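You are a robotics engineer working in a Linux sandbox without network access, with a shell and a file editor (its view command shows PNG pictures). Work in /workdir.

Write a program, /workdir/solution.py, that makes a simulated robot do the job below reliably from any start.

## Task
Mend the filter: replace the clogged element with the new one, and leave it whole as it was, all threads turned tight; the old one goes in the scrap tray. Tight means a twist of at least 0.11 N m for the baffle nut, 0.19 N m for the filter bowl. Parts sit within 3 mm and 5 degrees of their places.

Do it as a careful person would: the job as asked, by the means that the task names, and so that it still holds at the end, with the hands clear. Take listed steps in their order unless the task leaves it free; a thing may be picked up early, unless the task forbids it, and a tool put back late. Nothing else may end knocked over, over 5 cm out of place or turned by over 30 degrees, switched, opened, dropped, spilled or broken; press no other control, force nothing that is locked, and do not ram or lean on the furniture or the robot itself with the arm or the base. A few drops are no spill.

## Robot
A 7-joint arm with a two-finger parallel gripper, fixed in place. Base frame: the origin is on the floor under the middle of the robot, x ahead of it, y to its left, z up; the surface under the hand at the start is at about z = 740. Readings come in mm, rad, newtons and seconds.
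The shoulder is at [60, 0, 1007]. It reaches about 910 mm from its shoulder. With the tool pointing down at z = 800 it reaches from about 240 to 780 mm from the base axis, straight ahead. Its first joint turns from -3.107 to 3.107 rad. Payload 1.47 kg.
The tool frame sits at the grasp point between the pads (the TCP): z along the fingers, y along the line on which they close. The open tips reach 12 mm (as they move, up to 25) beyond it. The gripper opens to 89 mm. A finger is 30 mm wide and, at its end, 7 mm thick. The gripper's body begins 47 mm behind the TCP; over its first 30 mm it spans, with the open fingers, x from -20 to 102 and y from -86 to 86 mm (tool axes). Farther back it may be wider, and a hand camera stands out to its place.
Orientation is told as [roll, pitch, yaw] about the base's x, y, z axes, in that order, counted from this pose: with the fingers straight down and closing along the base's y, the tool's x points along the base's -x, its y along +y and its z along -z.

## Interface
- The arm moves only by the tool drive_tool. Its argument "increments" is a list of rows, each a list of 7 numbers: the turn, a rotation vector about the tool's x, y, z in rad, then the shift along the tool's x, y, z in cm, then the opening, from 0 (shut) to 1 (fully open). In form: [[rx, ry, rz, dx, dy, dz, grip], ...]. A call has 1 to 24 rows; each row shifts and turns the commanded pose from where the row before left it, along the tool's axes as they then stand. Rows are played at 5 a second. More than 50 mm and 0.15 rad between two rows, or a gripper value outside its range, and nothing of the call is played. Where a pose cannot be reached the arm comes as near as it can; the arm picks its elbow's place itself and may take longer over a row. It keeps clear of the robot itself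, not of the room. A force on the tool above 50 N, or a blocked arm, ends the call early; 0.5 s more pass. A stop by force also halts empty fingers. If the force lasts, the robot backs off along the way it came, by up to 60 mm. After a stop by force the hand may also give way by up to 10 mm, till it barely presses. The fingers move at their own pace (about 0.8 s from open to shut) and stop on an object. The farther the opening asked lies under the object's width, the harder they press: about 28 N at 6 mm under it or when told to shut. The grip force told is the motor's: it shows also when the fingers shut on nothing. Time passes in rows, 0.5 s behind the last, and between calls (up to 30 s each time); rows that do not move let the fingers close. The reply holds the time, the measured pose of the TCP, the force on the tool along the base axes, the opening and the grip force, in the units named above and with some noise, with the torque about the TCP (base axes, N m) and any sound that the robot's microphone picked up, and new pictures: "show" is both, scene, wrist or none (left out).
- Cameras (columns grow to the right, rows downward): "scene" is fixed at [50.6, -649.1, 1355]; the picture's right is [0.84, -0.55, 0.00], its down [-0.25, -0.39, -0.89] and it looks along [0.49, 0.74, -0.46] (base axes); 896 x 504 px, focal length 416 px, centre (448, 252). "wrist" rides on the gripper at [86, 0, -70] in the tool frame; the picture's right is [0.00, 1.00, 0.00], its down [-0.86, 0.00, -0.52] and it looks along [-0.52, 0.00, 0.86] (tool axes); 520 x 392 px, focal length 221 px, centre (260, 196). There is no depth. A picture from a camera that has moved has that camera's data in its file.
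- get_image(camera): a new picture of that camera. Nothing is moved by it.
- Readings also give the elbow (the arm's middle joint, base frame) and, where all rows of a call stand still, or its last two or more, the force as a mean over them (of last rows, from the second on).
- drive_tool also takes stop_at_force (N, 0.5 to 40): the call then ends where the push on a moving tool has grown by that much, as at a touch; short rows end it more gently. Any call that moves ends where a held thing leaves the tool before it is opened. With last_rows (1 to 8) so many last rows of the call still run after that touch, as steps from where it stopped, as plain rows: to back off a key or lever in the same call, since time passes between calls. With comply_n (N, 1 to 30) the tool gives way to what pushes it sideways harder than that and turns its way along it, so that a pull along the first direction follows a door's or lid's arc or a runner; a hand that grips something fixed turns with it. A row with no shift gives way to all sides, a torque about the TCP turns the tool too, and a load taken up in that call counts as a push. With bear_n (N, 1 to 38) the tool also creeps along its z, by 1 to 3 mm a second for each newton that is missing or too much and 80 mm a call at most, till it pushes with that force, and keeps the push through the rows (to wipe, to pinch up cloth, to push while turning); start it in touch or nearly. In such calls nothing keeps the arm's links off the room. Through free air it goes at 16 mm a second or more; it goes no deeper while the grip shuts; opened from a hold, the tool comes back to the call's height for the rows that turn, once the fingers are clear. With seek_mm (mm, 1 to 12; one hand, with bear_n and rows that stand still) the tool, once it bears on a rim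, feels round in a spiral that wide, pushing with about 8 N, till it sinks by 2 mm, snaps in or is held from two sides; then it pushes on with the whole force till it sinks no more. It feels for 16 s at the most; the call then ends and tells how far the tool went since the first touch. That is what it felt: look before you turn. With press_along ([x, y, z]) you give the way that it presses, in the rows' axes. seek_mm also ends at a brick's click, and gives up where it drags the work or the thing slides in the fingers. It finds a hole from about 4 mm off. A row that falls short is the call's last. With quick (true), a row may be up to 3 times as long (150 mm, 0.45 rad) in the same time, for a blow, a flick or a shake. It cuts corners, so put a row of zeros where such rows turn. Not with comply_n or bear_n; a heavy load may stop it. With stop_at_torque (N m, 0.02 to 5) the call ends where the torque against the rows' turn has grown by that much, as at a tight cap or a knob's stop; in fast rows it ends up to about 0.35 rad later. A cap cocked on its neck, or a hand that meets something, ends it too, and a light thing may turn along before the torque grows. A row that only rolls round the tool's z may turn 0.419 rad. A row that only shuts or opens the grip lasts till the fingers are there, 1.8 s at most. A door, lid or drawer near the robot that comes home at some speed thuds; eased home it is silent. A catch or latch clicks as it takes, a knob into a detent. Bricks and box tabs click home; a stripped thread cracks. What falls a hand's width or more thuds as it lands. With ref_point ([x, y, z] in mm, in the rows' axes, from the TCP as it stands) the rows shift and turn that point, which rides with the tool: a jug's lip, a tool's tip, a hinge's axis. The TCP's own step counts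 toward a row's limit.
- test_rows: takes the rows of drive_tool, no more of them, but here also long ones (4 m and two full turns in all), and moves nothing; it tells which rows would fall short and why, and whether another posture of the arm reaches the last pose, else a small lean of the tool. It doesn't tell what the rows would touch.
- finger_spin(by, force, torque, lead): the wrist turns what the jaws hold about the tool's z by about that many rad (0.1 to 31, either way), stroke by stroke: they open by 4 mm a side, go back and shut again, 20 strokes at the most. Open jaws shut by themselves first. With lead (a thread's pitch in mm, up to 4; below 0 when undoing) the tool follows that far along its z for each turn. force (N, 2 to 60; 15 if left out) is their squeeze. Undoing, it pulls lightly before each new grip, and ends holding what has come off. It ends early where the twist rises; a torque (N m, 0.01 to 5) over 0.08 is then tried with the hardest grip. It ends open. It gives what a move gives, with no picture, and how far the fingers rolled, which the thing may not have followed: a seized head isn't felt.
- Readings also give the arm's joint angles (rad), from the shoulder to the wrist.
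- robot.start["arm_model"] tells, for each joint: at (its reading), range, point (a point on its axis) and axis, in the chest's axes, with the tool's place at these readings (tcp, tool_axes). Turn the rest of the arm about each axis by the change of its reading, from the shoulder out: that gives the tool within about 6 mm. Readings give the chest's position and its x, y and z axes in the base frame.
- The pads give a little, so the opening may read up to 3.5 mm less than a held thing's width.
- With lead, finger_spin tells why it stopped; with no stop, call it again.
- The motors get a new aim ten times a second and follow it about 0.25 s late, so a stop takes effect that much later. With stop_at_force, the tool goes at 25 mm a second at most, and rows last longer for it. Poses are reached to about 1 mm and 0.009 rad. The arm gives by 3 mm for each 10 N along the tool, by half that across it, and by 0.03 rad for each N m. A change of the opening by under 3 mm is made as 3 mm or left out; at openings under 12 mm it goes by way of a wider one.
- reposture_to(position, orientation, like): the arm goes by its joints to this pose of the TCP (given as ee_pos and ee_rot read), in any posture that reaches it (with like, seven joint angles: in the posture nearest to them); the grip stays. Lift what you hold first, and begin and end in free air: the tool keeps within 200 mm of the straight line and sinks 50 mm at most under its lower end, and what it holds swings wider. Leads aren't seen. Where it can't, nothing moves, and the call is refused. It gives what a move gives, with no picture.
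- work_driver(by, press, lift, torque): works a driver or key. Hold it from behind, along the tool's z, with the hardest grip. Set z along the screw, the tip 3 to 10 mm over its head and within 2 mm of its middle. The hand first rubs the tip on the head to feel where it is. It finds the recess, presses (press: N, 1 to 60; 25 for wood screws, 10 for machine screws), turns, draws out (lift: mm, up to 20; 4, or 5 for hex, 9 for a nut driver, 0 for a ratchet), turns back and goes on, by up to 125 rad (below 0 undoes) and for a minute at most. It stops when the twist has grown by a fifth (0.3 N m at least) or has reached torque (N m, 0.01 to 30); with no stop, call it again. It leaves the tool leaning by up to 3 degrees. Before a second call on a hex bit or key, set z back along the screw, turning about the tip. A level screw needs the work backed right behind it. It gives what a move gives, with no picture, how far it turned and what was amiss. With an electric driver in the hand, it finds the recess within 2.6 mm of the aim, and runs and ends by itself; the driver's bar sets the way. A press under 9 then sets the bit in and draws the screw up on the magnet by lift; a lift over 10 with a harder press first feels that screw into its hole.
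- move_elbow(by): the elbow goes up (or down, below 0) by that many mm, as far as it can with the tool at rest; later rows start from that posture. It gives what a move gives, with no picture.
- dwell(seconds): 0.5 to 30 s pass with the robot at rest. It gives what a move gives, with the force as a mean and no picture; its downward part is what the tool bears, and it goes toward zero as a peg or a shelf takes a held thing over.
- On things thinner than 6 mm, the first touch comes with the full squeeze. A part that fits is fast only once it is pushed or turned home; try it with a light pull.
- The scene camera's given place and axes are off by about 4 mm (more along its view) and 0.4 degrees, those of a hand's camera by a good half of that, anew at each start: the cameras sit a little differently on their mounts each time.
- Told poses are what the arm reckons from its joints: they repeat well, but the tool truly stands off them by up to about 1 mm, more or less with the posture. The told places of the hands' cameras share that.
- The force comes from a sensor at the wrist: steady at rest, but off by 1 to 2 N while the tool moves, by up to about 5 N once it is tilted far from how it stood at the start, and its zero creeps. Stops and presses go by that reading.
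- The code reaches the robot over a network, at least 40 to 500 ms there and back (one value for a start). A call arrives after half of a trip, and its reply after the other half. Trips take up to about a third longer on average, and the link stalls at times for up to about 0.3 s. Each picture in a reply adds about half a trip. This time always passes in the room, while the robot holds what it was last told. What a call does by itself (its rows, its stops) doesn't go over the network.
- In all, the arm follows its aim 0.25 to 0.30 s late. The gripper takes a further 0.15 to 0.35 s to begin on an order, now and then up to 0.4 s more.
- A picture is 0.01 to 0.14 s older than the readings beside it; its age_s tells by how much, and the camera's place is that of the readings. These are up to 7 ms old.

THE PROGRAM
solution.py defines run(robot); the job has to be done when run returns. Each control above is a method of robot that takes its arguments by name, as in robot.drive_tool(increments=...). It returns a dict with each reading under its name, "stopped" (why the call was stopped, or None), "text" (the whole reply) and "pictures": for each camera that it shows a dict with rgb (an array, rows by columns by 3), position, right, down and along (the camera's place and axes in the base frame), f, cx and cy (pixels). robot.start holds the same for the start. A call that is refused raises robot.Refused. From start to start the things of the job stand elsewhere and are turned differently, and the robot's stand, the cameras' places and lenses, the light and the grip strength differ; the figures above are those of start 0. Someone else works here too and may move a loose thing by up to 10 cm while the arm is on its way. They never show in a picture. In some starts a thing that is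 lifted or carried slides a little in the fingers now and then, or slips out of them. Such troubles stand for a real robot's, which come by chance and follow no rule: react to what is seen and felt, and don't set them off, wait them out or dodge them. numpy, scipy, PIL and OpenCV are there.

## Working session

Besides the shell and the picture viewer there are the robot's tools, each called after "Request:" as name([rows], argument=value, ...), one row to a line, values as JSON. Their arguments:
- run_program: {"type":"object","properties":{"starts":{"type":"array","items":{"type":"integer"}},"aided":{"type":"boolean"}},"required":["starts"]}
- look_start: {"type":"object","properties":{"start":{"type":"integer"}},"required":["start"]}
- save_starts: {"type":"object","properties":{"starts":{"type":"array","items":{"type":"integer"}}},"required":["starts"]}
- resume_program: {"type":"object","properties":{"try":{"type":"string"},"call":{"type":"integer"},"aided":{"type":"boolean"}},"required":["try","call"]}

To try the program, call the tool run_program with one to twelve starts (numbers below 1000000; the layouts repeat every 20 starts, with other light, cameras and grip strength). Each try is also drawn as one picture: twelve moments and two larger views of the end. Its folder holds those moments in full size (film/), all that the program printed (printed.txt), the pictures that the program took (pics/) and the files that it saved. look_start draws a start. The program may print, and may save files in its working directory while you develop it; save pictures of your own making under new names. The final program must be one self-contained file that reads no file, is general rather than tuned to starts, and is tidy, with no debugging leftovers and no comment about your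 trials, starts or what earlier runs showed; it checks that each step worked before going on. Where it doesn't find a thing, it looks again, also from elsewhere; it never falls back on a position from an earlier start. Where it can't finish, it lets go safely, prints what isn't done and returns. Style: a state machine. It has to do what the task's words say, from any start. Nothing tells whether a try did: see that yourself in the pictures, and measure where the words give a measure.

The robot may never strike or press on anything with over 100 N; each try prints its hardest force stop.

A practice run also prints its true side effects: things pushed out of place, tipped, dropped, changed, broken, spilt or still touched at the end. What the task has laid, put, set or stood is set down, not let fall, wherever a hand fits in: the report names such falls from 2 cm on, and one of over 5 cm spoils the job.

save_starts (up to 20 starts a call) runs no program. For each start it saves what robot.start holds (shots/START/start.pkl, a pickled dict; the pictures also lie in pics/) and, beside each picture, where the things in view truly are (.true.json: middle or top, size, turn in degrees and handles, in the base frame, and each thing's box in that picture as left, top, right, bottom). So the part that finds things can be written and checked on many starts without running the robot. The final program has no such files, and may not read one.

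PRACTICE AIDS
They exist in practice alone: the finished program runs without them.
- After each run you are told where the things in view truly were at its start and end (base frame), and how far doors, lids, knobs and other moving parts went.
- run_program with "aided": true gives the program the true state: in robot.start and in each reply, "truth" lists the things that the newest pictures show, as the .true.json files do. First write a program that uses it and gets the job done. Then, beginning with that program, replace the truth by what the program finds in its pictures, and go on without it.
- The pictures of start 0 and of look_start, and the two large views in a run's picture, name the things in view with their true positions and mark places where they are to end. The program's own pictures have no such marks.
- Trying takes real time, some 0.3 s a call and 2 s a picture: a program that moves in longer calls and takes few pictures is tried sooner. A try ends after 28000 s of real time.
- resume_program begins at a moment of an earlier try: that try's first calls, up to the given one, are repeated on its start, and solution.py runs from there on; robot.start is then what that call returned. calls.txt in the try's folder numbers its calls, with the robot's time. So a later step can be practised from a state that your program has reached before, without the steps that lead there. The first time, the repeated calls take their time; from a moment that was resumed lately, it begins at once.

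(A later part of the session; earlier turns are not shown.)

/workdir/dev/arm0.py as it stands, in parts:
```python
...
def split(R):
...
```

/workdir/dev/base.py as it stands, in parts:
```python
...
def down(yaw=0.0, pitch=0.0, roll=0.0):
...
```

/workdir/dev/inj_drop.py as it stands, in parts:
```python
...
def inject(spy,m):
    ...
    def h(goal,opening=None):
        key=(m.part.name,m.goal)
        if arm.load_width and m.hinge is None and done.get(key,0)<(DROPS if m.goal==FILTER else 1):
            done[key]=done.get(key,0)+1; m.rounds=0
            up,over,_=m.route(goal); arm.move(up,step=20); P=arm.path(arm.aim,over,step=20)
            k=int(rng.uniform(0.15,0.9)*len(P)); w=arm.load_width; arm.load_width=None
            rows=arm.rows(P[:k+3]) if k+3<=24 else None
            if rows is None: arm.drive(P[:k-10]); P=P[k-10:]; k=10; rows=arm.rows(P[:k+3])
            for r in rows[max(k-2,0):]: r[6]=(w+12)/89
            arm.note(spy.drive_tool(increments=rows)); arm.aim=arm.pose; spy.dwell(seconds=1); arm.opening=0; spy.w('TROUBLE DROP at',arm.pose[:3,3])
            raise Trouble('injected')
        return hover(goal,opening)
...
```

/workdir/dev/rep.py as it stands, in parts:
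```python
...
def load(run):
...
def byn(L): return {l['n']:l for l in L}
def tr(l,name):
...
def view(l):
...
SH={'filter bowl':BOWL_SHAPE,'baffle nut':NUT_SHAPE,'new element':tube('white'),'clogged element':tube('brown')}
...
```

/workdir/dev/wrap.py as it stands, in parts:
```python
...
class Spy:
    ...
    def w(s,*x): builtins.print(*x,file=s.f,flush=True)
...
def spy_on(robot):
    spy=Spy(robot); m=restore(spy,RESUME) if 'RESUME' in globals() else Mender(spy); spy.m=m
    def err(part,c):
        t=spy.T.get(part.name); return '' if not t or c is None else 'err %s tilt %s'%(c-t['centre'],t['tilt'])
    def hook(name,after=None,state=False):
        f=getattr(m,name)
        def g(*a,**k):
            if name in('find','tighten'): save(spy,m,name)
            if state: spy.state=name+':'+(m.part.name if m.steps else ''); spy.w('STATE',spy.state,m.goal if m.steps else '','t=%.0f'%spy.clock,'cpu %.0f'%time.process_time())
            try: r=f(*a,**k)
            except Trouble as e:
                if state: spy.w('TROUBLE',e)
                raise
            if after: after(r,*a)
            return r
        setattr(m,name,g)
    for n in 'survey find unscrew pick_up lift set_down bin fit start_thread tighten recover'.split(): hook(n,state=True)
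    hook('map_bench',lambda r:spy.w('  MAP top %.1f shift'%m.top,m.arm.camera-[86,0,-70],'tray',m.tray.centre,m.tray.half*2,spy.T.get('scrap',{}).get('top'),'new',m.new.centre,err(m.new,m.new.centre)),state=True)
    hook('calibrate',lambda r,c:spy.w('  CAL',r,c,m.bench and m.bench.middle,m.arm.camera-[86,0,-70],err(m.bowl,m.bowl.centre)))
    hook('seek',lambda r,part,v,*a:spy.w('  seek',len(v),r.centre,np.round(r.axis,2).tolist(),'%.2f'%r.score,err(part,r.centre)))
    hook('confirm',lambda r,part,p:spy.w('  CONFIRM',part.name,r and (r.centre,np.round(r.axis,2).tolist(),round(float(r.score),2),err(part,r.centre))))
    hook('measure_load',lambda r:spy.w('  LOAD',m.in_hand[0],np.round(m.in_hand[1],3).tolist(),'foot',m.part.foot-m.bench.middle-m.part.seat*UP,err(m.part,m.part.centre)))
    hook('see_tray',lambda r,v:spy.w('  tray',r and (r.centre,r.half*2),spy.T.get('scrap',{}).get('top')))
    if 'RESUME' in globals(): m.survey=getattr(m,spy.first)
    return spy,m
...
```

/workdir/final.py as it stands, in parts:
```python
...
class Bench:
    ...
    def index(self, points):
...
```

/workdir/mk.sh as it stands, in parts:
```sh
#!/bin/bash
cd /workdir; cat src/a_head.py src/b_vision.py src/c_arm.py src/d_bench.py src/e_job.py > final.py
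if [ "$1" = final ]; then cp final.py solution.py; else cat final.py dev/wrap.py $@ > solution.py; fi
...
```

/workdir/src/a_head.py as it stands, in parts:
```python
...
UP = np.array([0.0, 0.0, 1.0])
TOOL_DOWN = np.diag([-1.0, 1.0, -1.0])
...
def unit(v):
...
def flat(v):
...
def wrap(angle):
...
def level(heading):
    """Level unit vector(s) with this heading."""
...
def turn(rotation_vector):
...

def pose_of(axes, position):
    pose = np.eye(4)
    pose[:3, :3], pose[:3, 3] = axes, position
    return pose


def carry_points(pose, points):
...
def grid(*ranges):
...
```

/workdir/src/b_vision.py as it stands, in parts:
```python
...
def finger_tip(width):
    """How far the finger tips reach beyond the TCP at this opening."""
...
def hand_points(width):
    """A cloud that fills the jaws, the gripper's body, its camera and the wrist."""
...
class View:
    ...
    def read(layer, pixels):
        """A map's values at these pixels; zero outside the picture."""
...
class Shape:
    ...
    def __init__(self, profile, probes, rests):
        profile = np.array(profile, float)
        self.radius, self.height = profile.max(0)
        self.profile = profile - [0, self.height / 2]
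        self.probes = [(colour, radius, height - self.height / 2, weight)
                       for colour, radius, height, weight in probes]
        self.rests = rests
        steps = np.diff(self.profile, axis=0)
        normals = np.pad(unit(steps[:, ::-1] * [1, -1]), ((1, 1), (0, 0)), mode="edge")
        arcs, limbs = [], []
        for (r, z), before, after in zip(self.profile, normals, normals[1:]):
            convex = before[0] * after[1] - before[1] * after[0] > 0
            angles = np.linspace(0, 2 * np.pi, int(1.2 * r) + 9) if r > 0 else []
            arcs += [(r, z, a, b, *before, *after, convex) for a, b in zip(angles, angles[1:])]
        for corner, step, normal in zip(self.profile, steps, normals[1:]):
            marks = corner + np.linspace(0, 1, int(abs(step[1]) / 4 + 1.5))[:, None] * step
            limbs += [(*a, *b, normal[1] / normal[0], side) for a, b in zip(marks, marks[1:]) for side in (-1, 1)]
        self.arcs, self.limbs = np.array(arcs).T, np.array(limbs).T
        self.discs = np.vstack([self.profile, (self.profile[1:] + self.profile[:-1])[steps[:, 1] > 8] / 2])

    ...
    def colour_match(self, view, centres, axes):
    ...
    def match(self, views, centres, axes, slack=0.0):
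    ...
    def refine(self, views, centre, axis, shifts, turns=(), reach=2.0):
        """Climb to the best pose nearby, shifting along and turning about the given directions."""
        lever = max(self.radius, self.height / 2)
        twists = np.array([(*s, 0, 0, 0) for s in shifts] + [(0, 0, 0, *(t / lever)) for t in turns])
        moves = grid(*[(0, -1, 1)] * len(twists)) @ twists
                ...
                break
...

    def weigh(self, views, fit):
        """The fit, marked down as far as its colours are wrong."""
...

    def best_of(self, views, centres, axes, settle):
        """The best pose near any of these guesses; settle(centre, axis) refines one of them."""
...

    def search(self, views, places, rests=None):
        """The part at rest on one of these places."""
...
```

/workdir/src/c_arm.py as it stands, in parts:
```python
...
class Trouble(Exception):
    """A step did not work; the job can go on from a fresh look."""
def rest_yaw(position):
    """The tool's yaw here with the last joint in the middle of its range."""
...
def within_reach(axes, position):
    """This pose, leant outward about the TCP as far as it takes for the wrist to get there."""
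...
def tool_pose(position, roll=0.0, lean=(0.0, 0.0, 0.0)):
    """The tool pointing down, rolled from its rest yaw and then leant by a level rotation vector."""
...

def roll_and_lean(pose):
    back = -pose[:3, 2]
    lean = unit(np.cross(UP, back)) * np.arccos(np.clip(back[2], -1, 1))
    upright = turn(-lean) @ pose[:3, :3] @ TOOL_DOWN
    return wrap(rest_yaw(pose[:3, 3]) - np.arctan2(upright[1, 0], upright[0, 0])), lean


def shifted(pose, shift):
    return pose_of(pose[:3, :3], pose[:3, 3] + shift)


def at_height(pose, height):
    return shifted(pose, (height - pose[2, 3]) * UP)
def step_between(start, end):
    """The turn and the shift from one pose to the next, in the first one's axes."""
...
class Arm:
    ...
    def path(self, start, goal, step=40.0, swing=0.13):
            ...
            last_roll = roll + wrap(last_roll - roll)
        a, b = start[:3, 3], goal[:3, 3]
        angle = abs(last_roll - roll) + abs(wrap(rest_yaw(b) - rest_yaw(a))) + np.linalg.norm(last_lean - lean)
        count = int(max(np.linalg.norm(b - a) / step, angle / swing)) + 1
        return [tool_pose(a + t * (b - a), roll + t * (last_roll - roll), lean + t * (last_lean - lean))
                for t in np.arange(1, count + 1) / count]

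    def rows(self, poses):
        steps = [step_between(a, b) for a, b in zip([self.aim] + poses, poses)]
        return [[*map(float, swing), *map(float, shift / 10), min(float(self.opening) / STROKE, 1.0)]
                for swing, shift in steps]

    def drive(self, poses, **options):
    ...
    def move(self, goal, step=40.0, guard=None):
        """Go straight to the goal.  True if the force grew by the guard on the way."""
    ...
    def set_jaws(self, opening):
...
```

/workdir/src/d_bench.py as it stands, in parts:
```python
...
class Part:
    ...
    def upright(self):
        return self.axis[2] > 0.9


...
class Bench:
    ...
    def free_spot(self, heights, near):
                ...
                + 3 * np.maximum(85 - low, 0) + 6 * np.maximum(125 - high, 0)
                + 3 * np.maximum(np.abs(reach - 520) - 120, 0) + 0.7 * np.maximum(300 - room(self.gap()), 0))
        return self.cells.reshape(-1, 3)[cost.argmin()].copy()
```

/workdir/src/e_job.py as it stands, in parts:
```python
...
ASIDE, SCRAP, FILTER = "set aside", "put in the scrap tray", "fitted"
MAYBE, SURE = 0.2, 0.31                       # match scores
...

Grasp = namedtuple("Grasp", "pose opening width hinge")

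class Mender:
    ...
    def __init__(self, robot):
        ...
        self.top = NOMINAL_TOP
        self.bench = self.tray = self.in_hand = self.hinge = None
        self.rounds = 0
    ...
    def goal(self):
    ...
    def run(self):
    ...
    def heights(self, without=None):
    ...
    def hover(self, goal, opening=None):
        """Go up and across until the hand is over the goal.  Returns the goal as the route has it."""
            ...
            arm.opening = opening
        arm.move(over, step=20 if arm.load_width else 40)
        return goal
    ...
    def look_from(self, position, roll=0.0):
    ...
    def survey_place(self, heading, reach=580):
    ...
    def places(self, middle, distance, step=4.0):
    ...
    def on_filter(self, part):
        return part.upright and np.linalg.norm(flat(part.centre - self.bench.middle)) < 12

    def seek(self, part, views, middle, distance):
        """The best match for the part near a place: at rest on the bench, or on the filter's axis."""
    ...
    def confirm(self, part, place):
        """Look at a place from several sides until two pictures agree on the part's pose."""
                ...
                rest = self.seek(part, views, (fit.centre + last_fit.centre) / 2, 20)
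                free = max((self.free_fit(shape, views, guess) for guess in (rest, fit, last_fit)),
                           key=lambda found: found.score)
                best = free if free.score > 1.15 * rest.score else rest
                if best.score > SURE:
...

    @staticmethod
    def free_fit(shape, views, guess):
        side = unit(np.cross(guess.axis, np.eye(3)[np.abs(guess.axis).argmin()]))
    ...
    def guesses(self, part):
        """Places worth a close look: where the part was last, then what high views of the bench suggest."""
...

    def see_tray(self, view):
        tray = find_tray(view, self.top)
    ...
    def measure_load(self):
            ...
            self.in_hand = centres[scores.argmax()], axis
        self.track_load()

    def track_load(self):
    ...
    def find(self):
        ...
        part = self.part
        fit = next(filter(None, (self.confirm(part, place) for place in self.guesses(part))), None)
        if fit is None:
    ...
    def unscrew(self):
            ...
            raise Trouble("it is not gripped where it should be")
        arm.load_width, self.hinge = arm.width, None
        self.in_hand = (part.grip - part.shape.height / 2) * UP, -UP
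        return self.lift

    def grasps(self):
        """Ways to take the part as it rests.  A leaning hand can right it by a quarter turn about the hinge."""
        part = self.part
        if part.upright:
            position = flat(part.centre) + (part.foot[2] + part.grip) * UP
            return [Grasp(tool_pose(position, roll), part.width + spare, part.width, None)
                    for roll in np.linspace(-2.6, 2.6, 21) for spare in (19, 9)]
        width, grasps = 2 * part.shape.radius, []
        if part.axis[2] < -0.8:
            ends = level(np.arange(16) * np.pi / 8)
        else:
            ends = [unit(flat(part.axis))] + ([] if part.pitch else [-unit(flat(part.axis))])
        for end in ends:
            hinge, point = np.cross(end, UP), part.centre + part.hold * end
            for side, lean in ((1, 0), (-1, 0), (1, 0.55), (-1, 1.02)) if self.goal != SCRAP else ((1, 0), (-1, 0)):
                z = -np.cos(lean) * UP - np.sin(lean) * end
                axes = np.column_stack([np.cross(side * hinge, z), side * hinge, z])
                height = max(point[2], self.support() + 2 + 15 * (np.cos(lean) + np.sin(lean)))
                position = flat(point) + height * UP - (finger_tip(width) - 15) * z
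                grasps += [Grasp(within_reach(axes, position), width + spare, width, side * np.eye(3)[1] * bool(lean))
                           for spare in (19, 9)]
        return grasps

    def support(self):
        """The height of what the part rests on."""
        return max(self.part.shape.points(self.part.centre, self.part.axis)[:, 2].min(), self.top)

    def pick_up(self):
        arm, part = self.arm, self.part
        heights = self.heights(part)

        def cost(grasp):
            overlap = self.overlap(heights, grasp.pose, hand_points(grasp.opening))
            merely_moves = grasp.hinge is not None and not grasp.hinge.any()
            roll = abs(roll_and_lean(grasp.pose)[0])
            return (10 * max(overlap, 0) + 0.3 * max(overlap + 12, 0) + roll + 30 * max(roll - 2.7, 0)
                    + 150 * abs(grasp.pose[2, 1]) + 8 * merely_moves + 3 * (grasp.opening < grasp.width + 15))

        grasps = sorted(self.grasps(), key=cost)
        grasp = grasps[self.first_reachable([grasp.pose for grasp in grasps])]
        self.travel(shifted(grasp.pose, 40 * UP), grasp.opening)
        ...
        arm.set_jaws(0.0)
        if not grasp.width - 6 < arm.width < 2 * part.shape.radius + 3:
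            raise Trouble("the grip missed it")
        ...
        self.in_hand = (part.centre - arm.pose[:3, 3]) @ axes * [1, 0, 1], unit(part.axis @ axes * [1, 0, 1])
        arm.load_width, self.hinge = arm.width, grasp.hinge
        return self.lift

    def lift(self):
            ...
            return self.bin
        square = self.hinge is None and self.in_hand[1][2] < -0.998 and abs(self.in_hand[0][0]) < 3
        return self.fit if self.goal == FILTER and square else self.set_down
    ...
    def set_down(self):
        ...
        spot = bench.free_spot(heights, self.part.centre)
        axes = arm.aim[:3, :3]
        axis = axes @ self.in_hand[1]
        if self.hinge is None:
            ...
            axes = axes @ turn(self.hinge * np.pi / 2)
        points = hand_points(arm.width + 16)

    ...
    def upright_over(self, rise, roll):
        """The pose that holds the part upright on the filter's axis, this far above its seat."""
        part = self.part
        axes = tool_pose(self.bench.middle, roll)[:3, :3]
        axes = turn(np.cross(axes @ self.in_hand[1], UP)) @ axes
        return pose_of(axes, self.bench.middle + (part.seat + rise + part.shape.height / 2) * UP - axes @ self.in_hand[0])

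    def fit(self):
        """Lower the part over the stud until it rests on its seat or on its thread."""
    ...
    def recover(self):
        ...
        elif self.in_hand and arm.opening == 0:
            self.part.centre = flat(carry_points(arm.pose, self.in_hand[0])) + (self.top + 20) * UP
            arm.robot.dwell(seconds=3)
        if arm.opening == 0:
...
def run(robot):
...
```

```bash
cd /workdir && awk '/STATE find:filter bowl fitted t=1234/,/STATE find:filter bowl fitted t=1352/' runs/026_start14/trace.txt | grep -v -e seek -e "show" | cut -c1-230; echo; awk '/STATE find:filter bowl set aside t=250/,/STATE find:filter bowl set aside t=325/' runs/026_start14/trace.txt | sed -n '/pick_up/,$p' | cut -c1-230
```

```text
STATE find:filter bowl fitted t=1234 cpu 97
   #396 drive6 t=1236 p[485.7, 113.8, 910.6] r[0.0, -0.0, -2.18] F[1.5, 0.2, 0.7] w88.9 j[0.4, -0.0, -0.1, 2.2, -0.0, 0.9, -0.7]
   #398 drive13 t=1242 p[491.3, 38.0, 910.7] r[0.0, 0.0, 2.53] F[0.9, 0.2, 0.1] w88.9 j[0.3, -0.1, -0.2, 2.3, -0.0, 0.9, 0.7]
  CONFIRM filter bowl (array([492.6,  40.2, 768.4]), [0.97, -0.23, -0.03], 0.39, 'err [-0.4  1.2  2.4] tilt 91')
STATE pick_up:filter bowl fitted t=1243 cpu 103
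   #400 test every row is in reach
   #401 drive4 t=1250 p[520.3, 33.0, 816.1] r[0.0, -0.0, 2.91] F[0.8, 0.1, 0.3] w70.7 j[0.2, 0.2, -0.2, 2.3, 0.1, 0.7, 0.3]
   #403 drive5{'stop_at_force': 5.0} t=1254 p[521.5, 32.3, 784.4] r[0.0, 0.0, 2.91] F[1.0, 0.2, 0.3] w70.7 j[0.3, 0.3, -0.2, 2.3, 0.1, 0.6, 0.2]
   #404 drive5{'stop_at_force': 5.0} t=1255 p[521.7, 32.4, 776.1] r[0.0, 0.0, 2.91] F[0.9, 0.3, 0.2] w70.7 j[0.3, 0.3, -0.2, 2.3, 0.1, 0.6, 0.2]
   #405 drive1 t=1257 p[521.4, 32.3, 775.9] r[0.0, -0.0, 2.92] F[1.0, 0.3, 0.4] w49.8 j[0.3, 0.3, -0.2, 2.3, 0.1, 0.6, 0.2]
STATE lift:filter bowl fitted t=1257 cpu 103
   #406 drive2{'stop_at_force': 10} t=1258 p[521.8, 32.1, 789.5] r[0.0, 0.0, 2.92] F[0.9, 0.3, -0.7] w49.8 j[0.3, 0.3, -0.2, 2.3, 0.1, 0.6, 0.2]
STATE set_down:filter bowl fitted t=1258 cpu 103
   #407 test every row is in reach
   #408 drive15 t=1262 p[518.6, 122.8, 789.0] r[0.0, -0.0, -1.54] F[1.1, 0.4, -0.8] w49.8 j[0.1, 0.3, 0.1, 2.2, -0.1, 0.6, -1.3]
   #409 drive1{'stop_at_force': 5.0} t=1263 p[518.5, 123.0, 787.3] r[0.0, -0.0, -1.54] F[1.2, 0.3, -0.6] w49.8 j[0.1, 0.3, 0.1, 2.2, -0.1, 0.6, -1.3]
   #410 drive15{'stop_at_force': 5.0} t=1266 p[518.6, 123.4, 775.7] r[0.0, -0.0, -1.54] F[1.5, 0.5, 0.5] w49.8 j[0.1, 0.3, 0.1, 2.2, -0.1, 0.6, -1.3] stopped=stopped in row 10: the force on the tool changed by as much as was asked
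   #411 drive1 t=1267 p[518.5, 123.4, 775.7] r[0.0, -0.0, -1.54] F[1.1, 0.4, 0.2] w66.1 j[0.1, 0.3, 0.1, 2.2, -0.1, 0.6, -1.3]
   #412 drive4 t=1269 p[518.4, 123.3, 809.9] r[0.0, -0.0, -1.54] F[1.4, 0.3, 0.0] w66.1 j[0.1, 0.3, 0.1, 2.2, -0.1, 0.7, -1.3]
  saved 412
STATE find:filter bowl fitted t=1269 cpu 103
   #413 drive5 t=1270 p[518.4, 123.3, 909.8] r[0.0, -0.0, -1.54] F[1.0, 0.2, -0.2] w66.1 j[0.1, 0.1, 0.2, 2.1, -0.0, 0.9, -1.3]
   #414 drive6 t=1272 p[519.8, 94.8, 909.9] r[0.0, -0.0, -2.24] F[0.8, 0.4, -0.1] w88.9 j[0.1, 0.1, 0.1, 2.1, -0.0, 0.9, -0.7]
   #416 drive11 t=1278 p[519.6, 94.3, 909.7] r[0.0, -0.0, 2.64] F[0.8, 0.1, 0.3] w88.9 j[0.1, 0.1, 0.1, 2.1, -0.0, 0.9, 0.7]
  CONFIRM filter bowl (array([519.2,  94.1, 766.4]), [-0.02, 1.0, -0.01], 0.37, 'err [-0.8  0.1  0.4] tilt 92')
STATE pick_up:filter bowl fitted t=1279 cpu 110
   #418 test every row is in reach
   #419 drive17 t=1288 p[518.7, 122.9, 817.4] r[-0.01, 0.0, -1.54] F[0.9, 0.3, 0.4] w70.7 j[0.0, 0.3, 0.2, 2.2, -0.1, 0.7, -1.3]
   #420 drive1{'stop_at_force': 5.0} t=1289 p[518.3, 122.9, 814.2] r[0.0, 0.0, -1.55] F[0.9, 0.3, 0.5] w70.7 j[0.0, 0.3, 0.2, 2.2, -0.1, 0.7, -1.3]
   #422 drive5{'stop_at_force': 5.0} t=1292 p[518.4, 124.0, 782.6] r[0.0, 0.0, -1.55] F[0.9, 0.4, 0.3] w70.7 j[0.0, 0.3, 0.2, 2.2, -0.1, 0.6, -1.2]
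   #423 drive5{'stop_at_force': 5.0} t=1294 p[518.5, 124.1, 774.6] r[0.0, 0.0, -1.55] F[0.9, 0.3, 0.3] w70.7 j[0.0, 0.3, 0.2, 2.2, -0.1, 0.6, -1.2]
   #424 drive1 t=1296 p[518.2, 124.1, 774.6] r[0.0, 0.0, -1.55] F[1.0, 0.3, 0.5] w49.8 j[0.0, 0.3, 0.2, 2.2, -0.1, 0.6, -1.2]
STATE lift:filter bowl fitted t=1296 cpu 110
   #425 drive2{'stop_at_force': 10} t=1298 p[518.7, 123.9, 789.9] r[0.0, 0.0, -1.55] F[1.0, 0.4, -0.5] w49.8 j[0.0, 0.3, 0.2, 2.2, -0.1, 0.6, -1.2]
STATE set_down:filter bowl fitted t=1298 cpu 110
   #426 test every row is in reach
   #427 drive3 t=1299 p[511.7, 123.5, 790.0] r[0.0, 0.0, -1.29] F[1.0, 0.4, -0.6] w49.8 j[-0.0, 0.3, 0.3, 2.2, -0.1, 0.6, -1.5]
   #428 drive1{'stop_at_force': 5.0} t=1300 p[511.8, 123.6, 787.4] r[0.0, 0.0, -1.29] F[1.1, 0.3, -0.5] w49.8 j[-0.0, 0.3, 0.3, 2.2, -0.1, 0.6, -1.5]
   #429 drive15{'stop_at_force': 5.0} t=1303 p[511.7, 123.8, 774.9] r[0.0, 0.0, -1.29] F[1.0, 0.4, 0.5] w49.8 j[0.0, 0.3, 0.3, 2.3, -0.2, 0.6, -1.5] stopped=stopped in row 11: the force on the tool changed by as much as was asked;
   #430 drive1 t=1304 p[511.7, 123.8, 774.9] r[0.0, 0.0, -1.29] F[1.1, 0.3, 0.4] w66.1 j[0.0, 0.3, 0.3, 2.3, -0.2, 0.6, -1.5]
   #431 drive4 t=1306 p[511.4, 123.6, 809.4] r[0.01, 0.0, -1.29] F[0.9, 0.3, 0.3] w66.1 j[-0.0, 0.2, 0.3, 2.2, -0.1, 0.7, -1.5]
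  saved 431
STATE find:filter bowl fitted t=1306 cpu 110
   #432 drive6 t=1308 p[511.5, 123.5, 910.1] r[0.01, 0.0, -1.29] F[1.0, 0.4, 0.3] w66.1 j[-0.0, 0.1, 0.3, 2.1, -0.0, 0.9, -1.6]
   #433 drive8 t=1310 p[519.8, 95.4, 909.9] r[0.0, 0.0, -2.24] F[1.0, 0.4, 0.5] w88.9 j[-0.0, 0.1, 0.2, 2.1, -0.0, 0.9, -0.7]
   #435 drive11 t=1315 p[519.7, 94.5, 910.2] r[0.0, 0.0, 2.64] F[1.0, 0.4, 0.3] w88.9 j[0.0, 0.1, 0.2, 2.1, -0.0, 0.9, 0.7]
  CONFIRM filter bowl (array([519.7,  94.8, 766.4]), [-0.28, 0.96, -0.01], 0.34, 'err [-0.3 -0.2  0.4] tilt 92')
STATE pick_up:filter bowl fitted t=1316 cpu 117
   #437 test every row is in reach
   #438 drive23 t=1327 p[510.7, 125.9, 814.3] r[-0.0, -0.55, -1.28] F[1.4, 0.1, 0.1] w70.7 j[0.2, 0.3, 0.3, 2.1, -0.8, 1.0, -0.8]
   #439 drive1{'stop_at_force': 5.0} t=1328 p[510.5, 125.6, 811.8] r[-0.0, -0.55, -1.28] F[1.3, 0.3, 0.1] w70.7 j[0.2, 0.3, 0.3, 2.1, -0.8, 1.0, -0.8]
   #441 drive5{'stop_at_force': 5.0} t=1332 p[510.0, 126.7, 780.2] r[-0.0, -0.55, -1.28] F[1.6, 0.2, 0.1] w70.7 j[0.2, 0.4, 0.3, 2.1, -0.9, 0.9, -0.7]
   #442 drive5{'stop_at_force': 5.0} t=1333 p[510.2, 125.8, 771.5] r[-0.0, -0.55, -1.28] F[1.6, 0.3, 0.0] w70.7 j[0.2, 0.4, 0.3, 2.1, -0.9, 0.9, -0.7]
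   #443 drive1 t=1335 p[510.2, 125.9, 771.8] r[-0.0, -0.55, -1.28] F[1.4, 0.3, 0.1] w50.2 j[0.2, 0.4, 0.3, 2.1, -0.9, 0.9, -0.7]
STATE lift:filter bowl fitted t=1335 cpu 117
   #444 drive2{'stop_at_force': 10} t=1337 p[510.4, 126.1, 786.2] r[-0.0, -0.55, -1.28] F[1.5, 0.4, -0.9] w50.2 j[0.2, 0.4, 0.3, 2.1, -0.9, 1.0, -0.8]
STATE set_down:filter bowl fitted t=1337 cpu 117
   #445 test every row is in reach
   #446 drive3 t=1338 p[510.1, 126.0, 839.8] r[-0.0, -0.55, -1.28] F[1.5, 0.4, -1.1] w50.2 j[0.2, 0.3, 0.3, 2.1, -0.8, 1.0, -0.9]
   #447 drive24 t=1344 p[517.2, 103.6, 840.8] r[0.55, 0.82, 2.56] F[1.9, 0.0, -0.8] w50.2 j[0.6, 0.4, 0.1, 2.0, -1.0, 1.3, 2.0]
   #448 drive4 t=1345 p[518.9, 100.0, 841.3] r[-0.0, 1.02, 1.85] F[1.9, -0.4, -0.6] w50.2 j[0.6, 0.5, 0.0, 2.0, -1.0, 1.3, 2.5]
   #449 drive2{'stop_at_force': 5.0} t=1346 p[518.5, 100.3, 834.9] r[-0.0, 1.02, 1.86] F[2.0, -0.2, -0.6] w50.2 j[0.6, 0.5, 0.0, 2.0, -1.0, 1.3, 2.5]
   #450 drive15{'stop_at_force': 5.0} t=1349 p[519.2, 100.3, 823.6] r[-0.0, 1.02, 1.86] F[1.9, -0.1, 0.0] w50.2 j[0.6, 0.5, 0.0, 2.0, -1.0, 1.3, 2.5] stopped=stopped in row 11: the force on the tool changed by as much as was asked
   #451 drive1 t=1351 p[519.2, 100.3, 823.6] r[-0.0, 1.02, 1.86] F[1.8, -0.1, -0.2] w66.1 j[0.6, 0.5, 0.0, 2.0, -1.0, 1.3, 2.5]
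   #452 drive4 t=1352 p[518.2, 100.7, 858.5] r[-0.0, 1.02, 1.86] F[1.9, -0.1, -0.1] w66.1 j[0.6, 0.4, 0.0, 2.0, -1.0, 1.4, 2.5]
  saved 452
STATE find:filter bowl fitted t=1352 cpu 117

STATE pick_up:filter bowl set aside t=291 cpu 41
   #80 test every row is in reach
   #81 drive4 t=298 p[381.7, -104.0, 813.4] r[0.01, -0.0, 2.59] F[0.2, -0.2, 0.4] w70.7 j[-0.5, -0.1, 0.2, 2.7, 0.0, 0.6, 0.2]
   #82 drive2{'show': 'wrist'} t=299 p[382.0, -104.1, 813.7] r[0.01, -0.0, 2.59] F[0.2, -0.2, -0.1] w70.7 j[-0.5, -0.1, 0.2, 2.7, 0.0, 0.6, 0.2]
   #83 drive5{'stop_at_force': 5.0} t=301 p[382.5, -105.2, 781.5] r[0.01, -0.0, 2.59] F[0.3, -0.2, 0.1] w70.7 j[-0.5, -0.0, 0.2, 2.7, 0.0, 0.5, 0.2]
   #84 drive5{'stop_at_force': 5.0} t=303 p[382.4, -105.7, 773.4] r[0.01, -0.0, 2.59] F[0.5, -0.2, 0.1] w70.7 j[-0.5, -0.0, 0.2, 2.7, -0.0, 0.4, 0.2]
   #85 drive1 t=305 p[382.5, -105.7, 773.6] r[0.01, -0.0, 2.59] F[0.4, -0.3, 0.2] w49.8 j[-0.5, -0.0, 0.2, 2.7, -0.0, 0.4, 0.2]
STATE lift:filter bowl set aside t=305 cpu 41
   #86 drive2{'stop_at_force': 10} t=306 p[382.7, -105.9, 788.5] r[0.01, -0.0, 2.59] F[0.3, -0.1, -0.4] w49.8 j[-0.5, -0.1, 0.2, 2.7, 0.0, 0.5, 0.2]
STATE set_down:filter bowl set aside t=306 cpu 41
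   #87 test every row is in reach
   #88 drive13 t=310 p[380.2, -244.9, 788.9] r[0.0, -0.0, 1.02] F[1.1, 1.1, 2.3] w50.5 j[-0.6, 0.1, -0.0, 2.5, 0.0, 0.5, 1.5]
   #89 drive1{'stop_at_force': 5.0} t=311 p[380.1, -245.0, 788.8] r[0.0, 0.0, 1.02] F[-0.1, -0.3, 4.5] w50.5 j[-0.6, 0.1, -0.0, 2.5, 0.0, 0.5, 1.5]
   #90 drive16{'stop_at_force': 5.0} t=312 p[379.7, -245.1, 788.9] r[0.01, 0.0, 1.02] F[0.2, 0.2, 1.2] w50.5 j[-0.6, 0.1, -0.0, 2.5, 0.0, 0.5, 1.5] stopped=stopped in row 2: the force on the tool changed by as much as was asked; t
   #91 drive2{'show': 'wrist'} t=313 p[380.1, -245.2, 788.9] r[0.01, -0.0, 1.02] F[0.1, -0.1, 0.5] w50.5 j[-0.6, 0.1, -0.0, 2.5, 0.0, 0.5, 1.5]
  LOAD [-29.3  -0.    7.3] [1.0, -0.0, 0.007] foot [-128.2 -478.    -6.2] err [ -3.5 -12.3  15.7] tilt 92
TROUBLE it met something on the way down
STATE recover:filter bowl set aside t=313 cpu 42
   #92 drive1{'stop_at_force': 10} t=314 p[380.1, -245.2, 788.9] r[0.01, -0.0, 1.02] F[0.2, -0.1, 0.6] w50.5 j[-0.6, 0.1, -0.0, 2.5, 0.0, 0.5, 1.5]
STATE set_down:filter bowl set aside t=314 cpu 42
   #93 test every row is in reach
   #94 drive23 t=320 p[371.8, -238.9, 789.0] r[0.0, 0.0, -2.39] F[0.7, -0.5, -0.3] w50.5 j[-0.8, 0.1, 0.1, 2.5, -0.0, 0.5, -1.4]
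   #95 drive1{'stop_at_force': 5.0} t=321 p[371.8, -239.4, 789.0] r[0.01, 0.0, -2.39] F[0.5, -0.5, 0.2] w50.5 j[-0.8, 0.1, 0.1, 2.5, -0.0, 0.5, -1.4] stopped=stopped in row 1: the force on the tool changed by as much as was asked;
   #96 drive2{'show': 'wrist'} t=322 p[371.8, -239.4, 789.0] r[0.01, 0.0, -2.39] F[0.4, -0.6, 0.4] w50.5 j[-0.8, 0.1, 0.1, 2.5, -0.0, 0.5, -1.4]
  LOAD [-29.3   0.   15.8] [1.0, -0.0, 0.007] foot [-235.8 -594.1  -14.8] err [ 6.6 10.4  7.2] tilt 92
   #97 drive1 t=324 p[371.8, -239.4, 788.9] r[0.01, 0.0, -2.39] F[0.4, -0.4, -0.1] w66.1 j[-0.8, 0.1, 0.1, 2.5, -0.0, 0.5, -1.4]
   #98 drive4 t=325 p[371.8, -239.2, 823.9] r[0.01, 0.0, -2.39] F[0.7, -0.4, -0.2] w66.1 j[-0.8, -0.0, 0.1, 2.5, 0.0, 0.6, -1.4]
  saved 98
STATE find:filter bowl set aside t=325 cpu 42
```

```bash
cd /workdir && python dev/sm.py 026_start11 | cut -c1-600; cd dev; python - <<'E'
from rep import *
L=load('026_start11')
print([ (t['name'],t.get('centre'),t.get('tilt'),t.keys()) for t in L[-1]['truth'] or []][:2])
for l in L[-30:]:
    t=tr(l,'filter bowl')
    print(l['n'],l['tag'],l['p'],t and (t['centre'],t['tilt'],t.get('turn')))
E
```

```text
===== 026_start11
 | survey CAL True [545.3 305.5 838. ] [551. 299.1 742.6] [-1.4 1.3 -0.6] err [ 1. -0.9 2.6] tilt 0 | map_bench .64 MAP top 740.7 shift [-1.4  1.3  1.3] tray [547. 
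find:filter@76 .43 .43 .43 C(551,299,839) err [ 1. -0.9 0.7] | unscrew S-12.235 S-3.665"it has come off its thread and is still " | lift | set_down !!DROP at [532.9 259.8 956.1] !!injected | recover
find:filter@198 .12 .02 CNone .16 .17 .11 .11 .04 .17 .15 .10
END t=278 cpu 30
[('new element', [584.0, 129.0, 759.0], 0, dict_keys(['name', 'centre', 'size', 'yaw', 'tilt', 'foot_top_z'])), ('baffle nut', [550.0, 300.0, 846.0], 0, dict_keys(['name', 'centre', 'size', 'yaw', 'tilt', 'foot_top_z']))]
3 survey:filter bowl [  42.9  579.8 1099.9] ([550.0, 300.0, 838.0], 0, None)
5 survey:filter bowl [ 297.2  529.3 1100.3] ([550.0, 300.0, 838.0], 0, None)
8 survey:filter bowl [ 544.8  304.8 1007.4] ([550.0, 300.0, 838.0], 0, None)
11 survey:filter bowl [549.7 298.8 940. ] ([550.0, 300.0, 838.0], 0, None)
13 survey:filter bowl [550.5 299.7 940.9] ([550.0, 300.0, 838.0], 0, None)
15 survey:filter bowl [550.1 300.4 940.6] ([550.0, 300.0, 838.0], 0, None)
17 survey:filter bowl [550.2 300.4 940.1] ([550.0, 300.0, 838.0], 0, None)
19 survey:filter bowl [550.6 300.1 940.6] ([550.0, 300.0, 838.0], 0, None)
21 survey:filter bowl [550.  300.  940.5] ([550.0, 300.0, 838.0], 0, None)
24 map_bench:filter bowl [ 637.5   55.6 1103.6] ([550.0, 300.0, 838.0], 0, None)
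26 map_bench:filter bowl [ 607.   332.8 1101.9] ([550.0, 300.0, 838.0], 0, None)
28 map_bench:filter bowl [ 470.5  250.4 1102.2] ([550.0, 300.0, 838.0], 0, None)
30 map_bench:filter bowl [ 375.4  487.7 1102. ] ([550.0, 300.0, 838.0], 0, None)
38 find:filter bowl [551.6 299.8 959.1] ([550.0, 300.0, 838.0], 0, None)
41 find:filter bowl [551.7 299.  984.8] ([550.0, 300.0, 838.0], 0, None)
57 find:filter bowl [533.  259.8 911.8] ([538.0, 275.0, 871.0], 39, None)
59 find:filter bowl [532.9 259.8 911.8] ([538.0, 275.0, 871.0], 39, None)
63 find:filter bowl [ 585.4  288.7 1100.2] ([538.0, 275.0, 871.0], 39, None)
65 find:filter bowl [ 371.9  488.4 1101.4] ([538.0, 275.0, 871.0], 39, None)
67 find:filter bowl [ 639.8    1.2 1099.4] ([538.0, 275.0, 871.0], 39, None)
70 find:filter bowl [ 480.4  230.9 1100.5] ([538.0, 275.0, 871.0], 39, None)
73 find:filter bowl [  95.2  518.  1099.3] ([538.0, 275.0, 871.0], 39, None)
76 find:filter bowl [ 514.2 -250.2 1100.2] ([538.0, 275.0, 871.0], 39, None)
78 find:filter bowl [ 510.1  467.9 1099.7] ([538.0, 275.0, 871.0], 39, None)
82 find:filter bowl [ 697.   130.  1099.8] ([538.0, 275.0, 871.0], 39, None)
```

```bash
cd /workdir && cp -r src src_v1 && python - <<'E'
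import re
p='src/b_vision.py'
import os
f=[x for x in ('src/a_head.py','src/b_vision.py') if 'def best_of' in open(x).read()][0]
s=open(f).read()
old=s[s.index('    def weigh(self'):s.index('    def search(self, views')]
new='''    def refine_freely(self, views, centre, axis):
        side = unit(np.cross(axis, np.eye(3)[np.abs(axis).argmin()]))
        return self.refine(views, centre, axis, np.eye(3), [side, np.cross(axis, side)], reach=3.0)

    def weigh(self, views, fit):
        """The fit, marked down as far as its colours are wrong."""
        colour = np.mean([self.colour_match(view, fit.centre[None], fit.axis[None])[0] for view in views])
        return fit._replace(score=fit.score * np.clip(0.3 + 1.2 * colour, 0, 1))

    def rank(self, views, centres, axes, slack):
        """The most promising of these poses, best first."""
        colour = np.mean([self.colour_match(view, centres, axes) for view in views], axis=0)
        keep = np.argsort(-colour)[:1500]
        edges = [self.match(views, centres[some], axes[some], slack) for some in np.split(keep, range(250, len(keep), 250))]
        keep = keep[np.argsort(-colour[keep] / 2 - np.concatenate(edges))]
        return centres[keep], axes[keep]

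    def best_of(self, views, centres, axes, settle):
        """The best pose near any of these guesses; settle(centre, axis) refines one of them."""
        centres, axes = self.rank(views, centres, axes, 2.2)
        fits = []
        while len(fits) < 5 and len(centres):
            fits.append(self.weigh(views, settle(centres[0], axes[0])))
            others = (np.linalg.norm(centres - centres[0], axis=1) > 9) | (axes @ axes[0] < 0.9)
            centres, axes = centres[others], axes[others]
        return max(fits, key=lambda fit: fit.score)

    def search_freely(self, views, centres):
        """The part in any pose near one of these points, by scattering guesses ever closer round the best."""
        scatter = np.random.default_rng(0).normal
        centres = np.repeat(centres, 50, 0)
        axes = unit(scatter(size=centres.shape))
        for spread in (5.0, 4.0, 3.0, 2.0):
            centres, axes = (np.repeat(best[:100], 30, 0) for best in self.rank(views, centres, axes, spread))
            centres = centres + scatter(size=centres.shape) * 0.6 * spread
            axes = unit(axes + scatter(size=axes.shape) * 0.6 * spread / self.lever)
        return self.best_of(views, centres, axes, lambda centre, axis: self.refine_freely(views, centre, axis))

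'''
s=s.replace(old,new)
s=s.replace('''        lever = max(self.radius, self.height / 2)
        twists = np.array([(*s, 0, 0, 0) for s in shifts] + [(0, 0, 0, *(t / lever)) for t in turns])''','''        twists = np.array([(*s, 0, 0, 0) for s in shifts] + [(0, 0, 0, *(t / self.lever)) for t in turns])''')
s=s.replace('''        self.radius, self.height = profile.max(0)
''','''        self.radius, self.height = profile.max(0)
        self.lever = max(self.radius, self.height / 2)
''')
open(f,'w').write(s)

f='src/c_arm.py'; s=open(f).read()
old=s[s.index("        a, b = start[:3, 3], goal[:3, 3]"):s.index("    def rows(self")]
new='''        a, b = start[:3, 3], goal[:3, 3]
        count = int(np.linalg.norm(b - a) / step) + 1
        while True:
            poses = [tool_pose(a + t * (b - a), roll + t * (last_roll - roll), lean + t * (last_lean - lean))
                     for t in np.linspace(0, 1, count + 1)]
            widest = max(np.linalg.norm(step_between(*pair)[0]) for pair in zip(poses, poses[1:]))
            if widest <= swing and count * swing >= abs(last_roll - roll):
                return poses[1:]
            count = int(count * max(widest / swing, 1)) + 1

'''
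s=s.replace(old,new)
open(f,'w').write(s)
E
grep -n "def path" -A22 src/c_arm.py; wc -l src/*
```

```text
65:    def path(self, start, goal, step=40.0, swing=0.13):
66-        """Poses along the straight line to the goal; the roll stays within the last joint's range."""
67-        (roll, lean), (last_roll, last_lean) = roll_and_lean(start), roll_and_lean(goal)
68-        if abs(roll) > 2.2 and roll * self.joints[-1] < 0:
69-            roll -= np.sign(roll) * 2 * np.pi
70-        if abs(last_roll) > 2.8 and abs(last_roll - roll) > 5.9:
71-            last_roll = roll + wrap(last_roll - roll)
72-        a, b = start[:3, 3], goal[:3, 3]
73-        count = int(np.linalg.norm(b - a) / step) + 1
74-        while True:
75-            poses = [tool_pose(a + t * (b - a), roll + t * (last_roll - roll), lean + t * (last_lean - lean))
76-                     for t in np.linspace(0, 1, count + 1)]
77-            widest = max(np.linalg.norm(step_between(*pair)[0]) for pair in zip(poses, poses[1:]))
78-            if widest <= swing and count * swing >= abs(last_roll - roll):
79-                return poses[1:]
80-            count = int(count * max(widest / swing, 1)) + 1
81-
82-    def rows(self, poses):
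83-        steps = [step_between(a, b) for a, b in zip([self.aim] + poses, poses)]
84-        return [[*map(float, swing), *map(float, shift / 10), min(float(self.opening) / STROKE, 1.0)]
85-                for swing, shift in steps]
86-
87-    def drive(self, poses, **options):
   59 src/a_head.py
  289 src/b_vision.py
  142 src/c_arm.py
  122 src/d_bench.py
  596 src/e_job.py
 1208 total
```

```bash
cd /workdir && python - <<'E'
def sub(f,a,b,new):
    s=open(f).read(); i=s.index(a); j=s.index(b,i); open(f,'w').write(s[:i]+new+s[j:])
def rep(f,a,b):
    s=open(f).read(); assert s.count(a)==1,(a,s.count(a)); open(f,'w').write(s.replace(a,b))
f='src/c_arm.py'
sub(f,"        a, b = start[:3, 3], goal[:3, 3]","    def rows(self",'''        a, b = start[:3, 3], goal[:3, 3]

        def divided(count):
            return [tool_pose(a + t * (b - a), roll + t * (last_roll - roll), lean + t * (last_lean - lean))
                    for t in np.linspace(0, 1, count + 1)]

        marks = divided(10)
        angle = 10 * max(np.linalg.norm(step_between(*pair)[0]) for pair in zip(marks, marks[1:]))
        return divided(int(max(np.linalg.norm(b - a) / step, angle / swing)) + 1)[1:]

''')
sub(f,"def roll_and_lean","def shifted",'''def roll_and_lean(pose):
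    lean = lean_of(-pose[:3, 2])
    upright = turn(-lean) @ pose[:3, :3] @ TOOL_DOWN
    return wrap(rest_yaw(pose[:3, 3]) - np.arctan2(upright[1, 0], upright[0, 0])), lean


def righted(axes, direction):
    """These axes, tipped so that a direction given in them points straight up."""
    return turn(-lean_of(axes @ direction)) @ axes


''')
g=[x for x in ('src/a_head.py','src/b_vision.py') if 'def pose_of' in open(x).read()][0]
rep(g,"def pose_of(",'''def lean_of(direction):
    """The level rotation vector that tips the vertical into this direction."""
    return unit(np.cross(UP, direction)) * np.arctan2(np.hypot(*direction[:2]), direction[2])


def pose_of(''')
f='src/d_bench.py'
rep(f,"return self.axis[2] > 0.9\n",'''return self.axis[2] > 0.97

    @property
    def grip_point(self):
        return self.foot + self.grip * self.axis
''')
rep(f,"0.7 * np.maximum(300","1.5 * np.maximum(300")
f='src/e_job.py'
rep(f,'"pose opening width hinge"','"pose opening up"')
rep(f,"self.in_hand = self.hinge = None","self.in_hand = self.up_in_hand = None")
rep(f,"return part.upright and np.linalg.norm(flat(part.centre - self.bench.middle)) < 12","return part.upright and np.linalg.norm(flat(part.grip_point - self.bench.middle)) < 7")
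rep(f,'''                free = max((self.free_fit(shape, views, guess) for guess in (rest, fit, last_fit)),
                           key=lambda found: found.score)
''','''                free = max((shape.weigh(views, shape.refine_freely(views, guess.centre, guess.axis))
                            for guess in (rest, fit, last_fit)), key=lambda found: found.score)
''')
sub(f,"    @staticmethod\n    def free_fit","    def see_tray",'''    def perched(self, part, place):
        """Look round a place for the part in any pose, as when it leans on something or hangs from it."""
        views = [self.look_from(flat(place) + (self.top + 230) * UP, roll) for roll in (-2.0, 0.0, 2.0)]
        centres = self.places(place, 72, 8.0)[:, None] + np.arange(12, 125 + part.shape.height / 2, 8.0)[:, None] * UP
        fit = part.shape.search_freely(views, centres.reshape(-1, 3))
        return fit if fit.score > SURE else None

    def sightings(self, part):
        """The outcomes of one look after another: where the part was last, on the filter, then all round."""
        last = self.bench.middle if part.centre is None else part.centre
        if part.centre is not None:
            yield self.confirm(part, last)
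        if np.linalg.norm(flat(last - self.bench.middle)) < 100:
            yield self.perched(part, self.bench.middle)
        heading = rest_yaw(last) - np.pi
        for swing, reach, roll in ((0, 600, 0), (0.5, 580, 0), (-0.5, 580, 0), (0, 480, 2.4), (1.0, 520, 0),
                                   (-1.0, 520, 0), (0.3, 650, -1.6), (-0.3, 650, 1.6)):
            position = self.survey_place(heading + swing, reach)
            fit = self.seek(part, [self.look_from(position, roll)], position, 380)
            if fit.score > MAYBE:
                yield self.confirm(part, fit.centre)
        for place in (last, self.tray.centre, self.bench.middle):
            yield self.perched(part, place)

''')
rep(f,"next(filter(None, (self.confirm(part, place) for place in self.guesses(part))), None)","next(filter(None, self.sightings(part)), None)")
rep(f,'''        arm.load_width, self.hinge = arm.width, None
        self.in_hand = (part.grip - part.shape.height / 2) * UP, -UP
''','''        self.in_hand, self.up_in_hand = ((part.grip - part.shape.height / 2) * UP, -UP), -UP
        arm.load_width = arm.width
''')
sub(f,"    def grasps(self):","    def support(self)",'''    def grasps(self):
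        """Ways to take the part as it rests, each with the direction that is to point up when it is set down."""
        part = self.part
        if part.upright:
            width, ways = part.width, [(tool_pose(part.grip_point, roll), part.axis) for roll in np.linspace(-2.6, 2.6, 21)]
        else:
            width, ways = 2 * part.shape.radius, list(self.grips_across(part.axis))
            if not part.pitch and part.axis[2] < 0.3:
                ways += self.grips_across(-part.axis)
        return [Grasp(pose, width + spare, up) for pose, up in ways for spare in (19, 9)]

    def grips_across(self, axis):
        """Grips of a tilted part with the jaws level.  A hand that leans toward its top can right it afterwards."""
        part = self.part
        point = part.centre + part.hold * (axis if axis[2] > -0.5 else -axis)
        tilt = np.arccos(np.clip(axis[2], 0, 1))
        for end in [unit(flat(axis))] if axis[2] > -0.95 else level(np.arange(16) * np.pi / 8):
            for side, most_before, most_after in ((1, 0.55, 1.03), (-1, 1.03, 0.55)):
                for lean in {0, min(tilt, most_before), max(tilt - most_after, 0)} if self.goal != SCRAP else {0}:
                    y, z = side * np.cross(end, UP), -np.cos(lean) * UP - np.sin(lean) * end
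                    height = max(point[2], self.support() + 2 + 15 * (np.cos(lean) + np.sin(lean)))
                    position = flat(point) + height * UP - (finger_tip(2 * part.shape.radius) - 15) * z
                    up = np.cos(tilt) * UP + np.sin(tilt) * end if tilt - lean < most_after + 0.01 else UP
                    yield within_reach(np.column_stack([np.cross(y, z), y, z]), position), up

''')
rep(f,"            merely_moves = grasp.hinge is not None and not grasp.hinge.any()\n","")
rep(f,'''        def cost(grasp):
            overlap = self.overlap(heights, grasp.pose''','''        grasps = self.grasps()
        widest = max(grasp.opening for grasp in grasps)

        def cost(grasp):
            overlap = self.overlap(heights, grasp.pose''')
rep(f,"        heights = self.heights(part)\n\n        grasps","        heights = self.heights(part)\n        grasps")
rep(f,"8 * merely_moves + 3 * (grasp.opening < grasp.width + 15))","8 * grasp.up[2] + 3 * (grasp.opening < widest))")
rep(f,"        grasps = sorted(self.grasps(), key=cost)\n","        grasps.sort(key=cost)\n")
rep(f,"if not grasp.width - 6 < arm.width","if not part.width - 6 < arm.width")
rep(f,"        arm.load_width, self.hinge = arm.width, grasp.hinge\n","        self.up_in_hand, arm.load_width = unit(grasp.up @ axes * [1, 0, 1]), arm.width\n")
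rep(f,"square = self.hinge is None and self.in_hand[1][2] < -0.998 and abs(self.in_hand[0][0]) < 3","square = min(self.part.axis[2], -self.in_hand[1][2]) > 0.998 and abs(self.in_hand[0][0]) < 3")
sub(f,"        axes = arm.aim[:3, :3]\n        axis = axes @ self.in_hand[1]","        points = hand_points(arm.width + 16)","        axes = righted(arm.aim[:3, :3], self.up_in_hand)\n")
rep(f,'''        axes = tool_pose(self.bench.middle, roll)[:3, :3]
        axes = turn(np.cross(axes @ self.in_hand[1], UP)) @ axes
''','''        axes = righted(tool_pose(self.bench.middle, roll)[:3, :3], self.in_hand[1])
''')
rep(f,"            self.part.centre = flat(carry_points(arm.pose, self.in_hand[0])) + (self.top + 20) * UP\n","            self.track_load()\n")
rep(f,"arm.move(over, step=20 if arm.load_width else 40)","arm.move(over, step=14 if arm.load_width else 40)")
E
sed -i "s/hook('confirm',lambda r,part,p:spy.w/for n in('confirm','perched'): hook(n,lambda r,part,p:spy.w/" dev/wrap.py
cat > dev/inj_near.py <<'E'
DROPS=globals().get('DROPS',3); SEED=globals().get('SEED',0)
def inject(spy,m):
    arm=m.arm; rng=np.random.default_rng(int(abs(sum(spy.start['ee_pos']))*10)+SEED); done={}; hover=m.hover
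    def h(goal,opening=None):
        key=(m.part.name,m.goal)
        if arm.load_width and m.up_in_hand[2]<-0.99 and m.in_hand[1][2]<-0.99 and done.get(key,0)<(DROPS if m.goal==FILTER else 1):
            done[key]=done.get(key,0)+1; m.rounds=0
            off=level(rng.uniform(0,6.28))*rng.uniform(0.25,1.5)*m.part.shape.radius+level(0)*0
            if m.goal==SCRAP or rng.random()<0.25: off=off*2
            clear=m.heights(m.part)[m.bench.index(m.bench.middle)]-m.top-m.part.seat+14
            hover(shifted(m.upright_over(clear,0),off)); w=arm.load_width
            arm.set_jaws(w+14); spy.dwell(seconds=1); arm.opening=0; spy.w('TROUBLE DROP at',off)
            raise Trouble('injected')
        return hover(goal,opening)
    m.hover=h
    pr=builtins.print
    globals()['print']=lambda *a:None if 'injected' in a[0] else pr(*a)
    m.run()
E
sed -i 's/m.hinge is None/m.up_in_hand[2]<-0.99 and m.in_hand[1][2]<-0.99/' dev/inj_drop.py
./mk.sh dev/inj_near.py; cd dev; python - <<'E'
from rep import *
L=byn(load('026_start11'))
for ns in ([57,59],[63,70,78]):
    V=[view(L[n]) for n in ns]
    marks=np.arange(-72,73,8.); P=grid(marks,marks,np.arange(12,175,8.)); P=P[np.hypot(P[:,0],P[:,1])<=72]+[551,299,740.7]
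    for name in SH:
        t=time.time(); f=SH[name].search_freely(V,P); print(name,f,np.degrees(np.arccos(f.axis[2])),time.time()-t)
E
```

```text
1223 final.py
filter bowl Fit(centre=array([538.77, 274.64, 872.05]), axis=array([-0.31, -0.55,  0.78]), score=np.float64(0.39003473570835934)) 39.077424128227214 3.5847532749176025
baffle nut Fit(centre=array([548.47, 296.64, 847.55]), axis=array([0.33, 0.31, 0.89]), score=np.float64(0.1352097869527009)) 26.977593924480946 1.1075515747070312
new element Fit(centre=array([563.1 , 306.29, 784.34]), axis=array([0.02, 0.98, 0.19]), score=np.float64(0.07887576929024565)) 78.81563432842734 1.28080153465271
clogged element Fit(centre=array([537.9 , 262.74, 750.4 ]), axis=array([ 0.78, -0.04,  0.63]), score=np.float64(0.041251319563872256)) 51.177203597504544 1.0721697807312012
filter bowl Fit(centre=array([538.94, 274.44, 871.89]), axis=array([-0.31, -0.55,  0.78]), score=np.float64(0.3924544195914102)) 39.17901448789122 6.0097270011901855
baffle nut Fit(centre=array([541.17, 291.35, 833.11]), axis=array([-0.21, -0.67, -0.71]), score=np.float64(0.07489984379670235)) 135.54878174355682 1.4926791191101074
new element Fit(centre=array([593.16, 295.98, 924.89]), axis=array([0.11, 0.78, 0.62]), score=np.float64(-0.04124104086261356)) 51.68192702304764 1.5176923274993896
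clogged element Fit(centre=array([558.5 , 293.37, 764.61]), axis=array([0.06, 0.06, 1.  ]), score=np.float64(0.013620536488135819)) 5.102266685587788 2.1669840812683105
```

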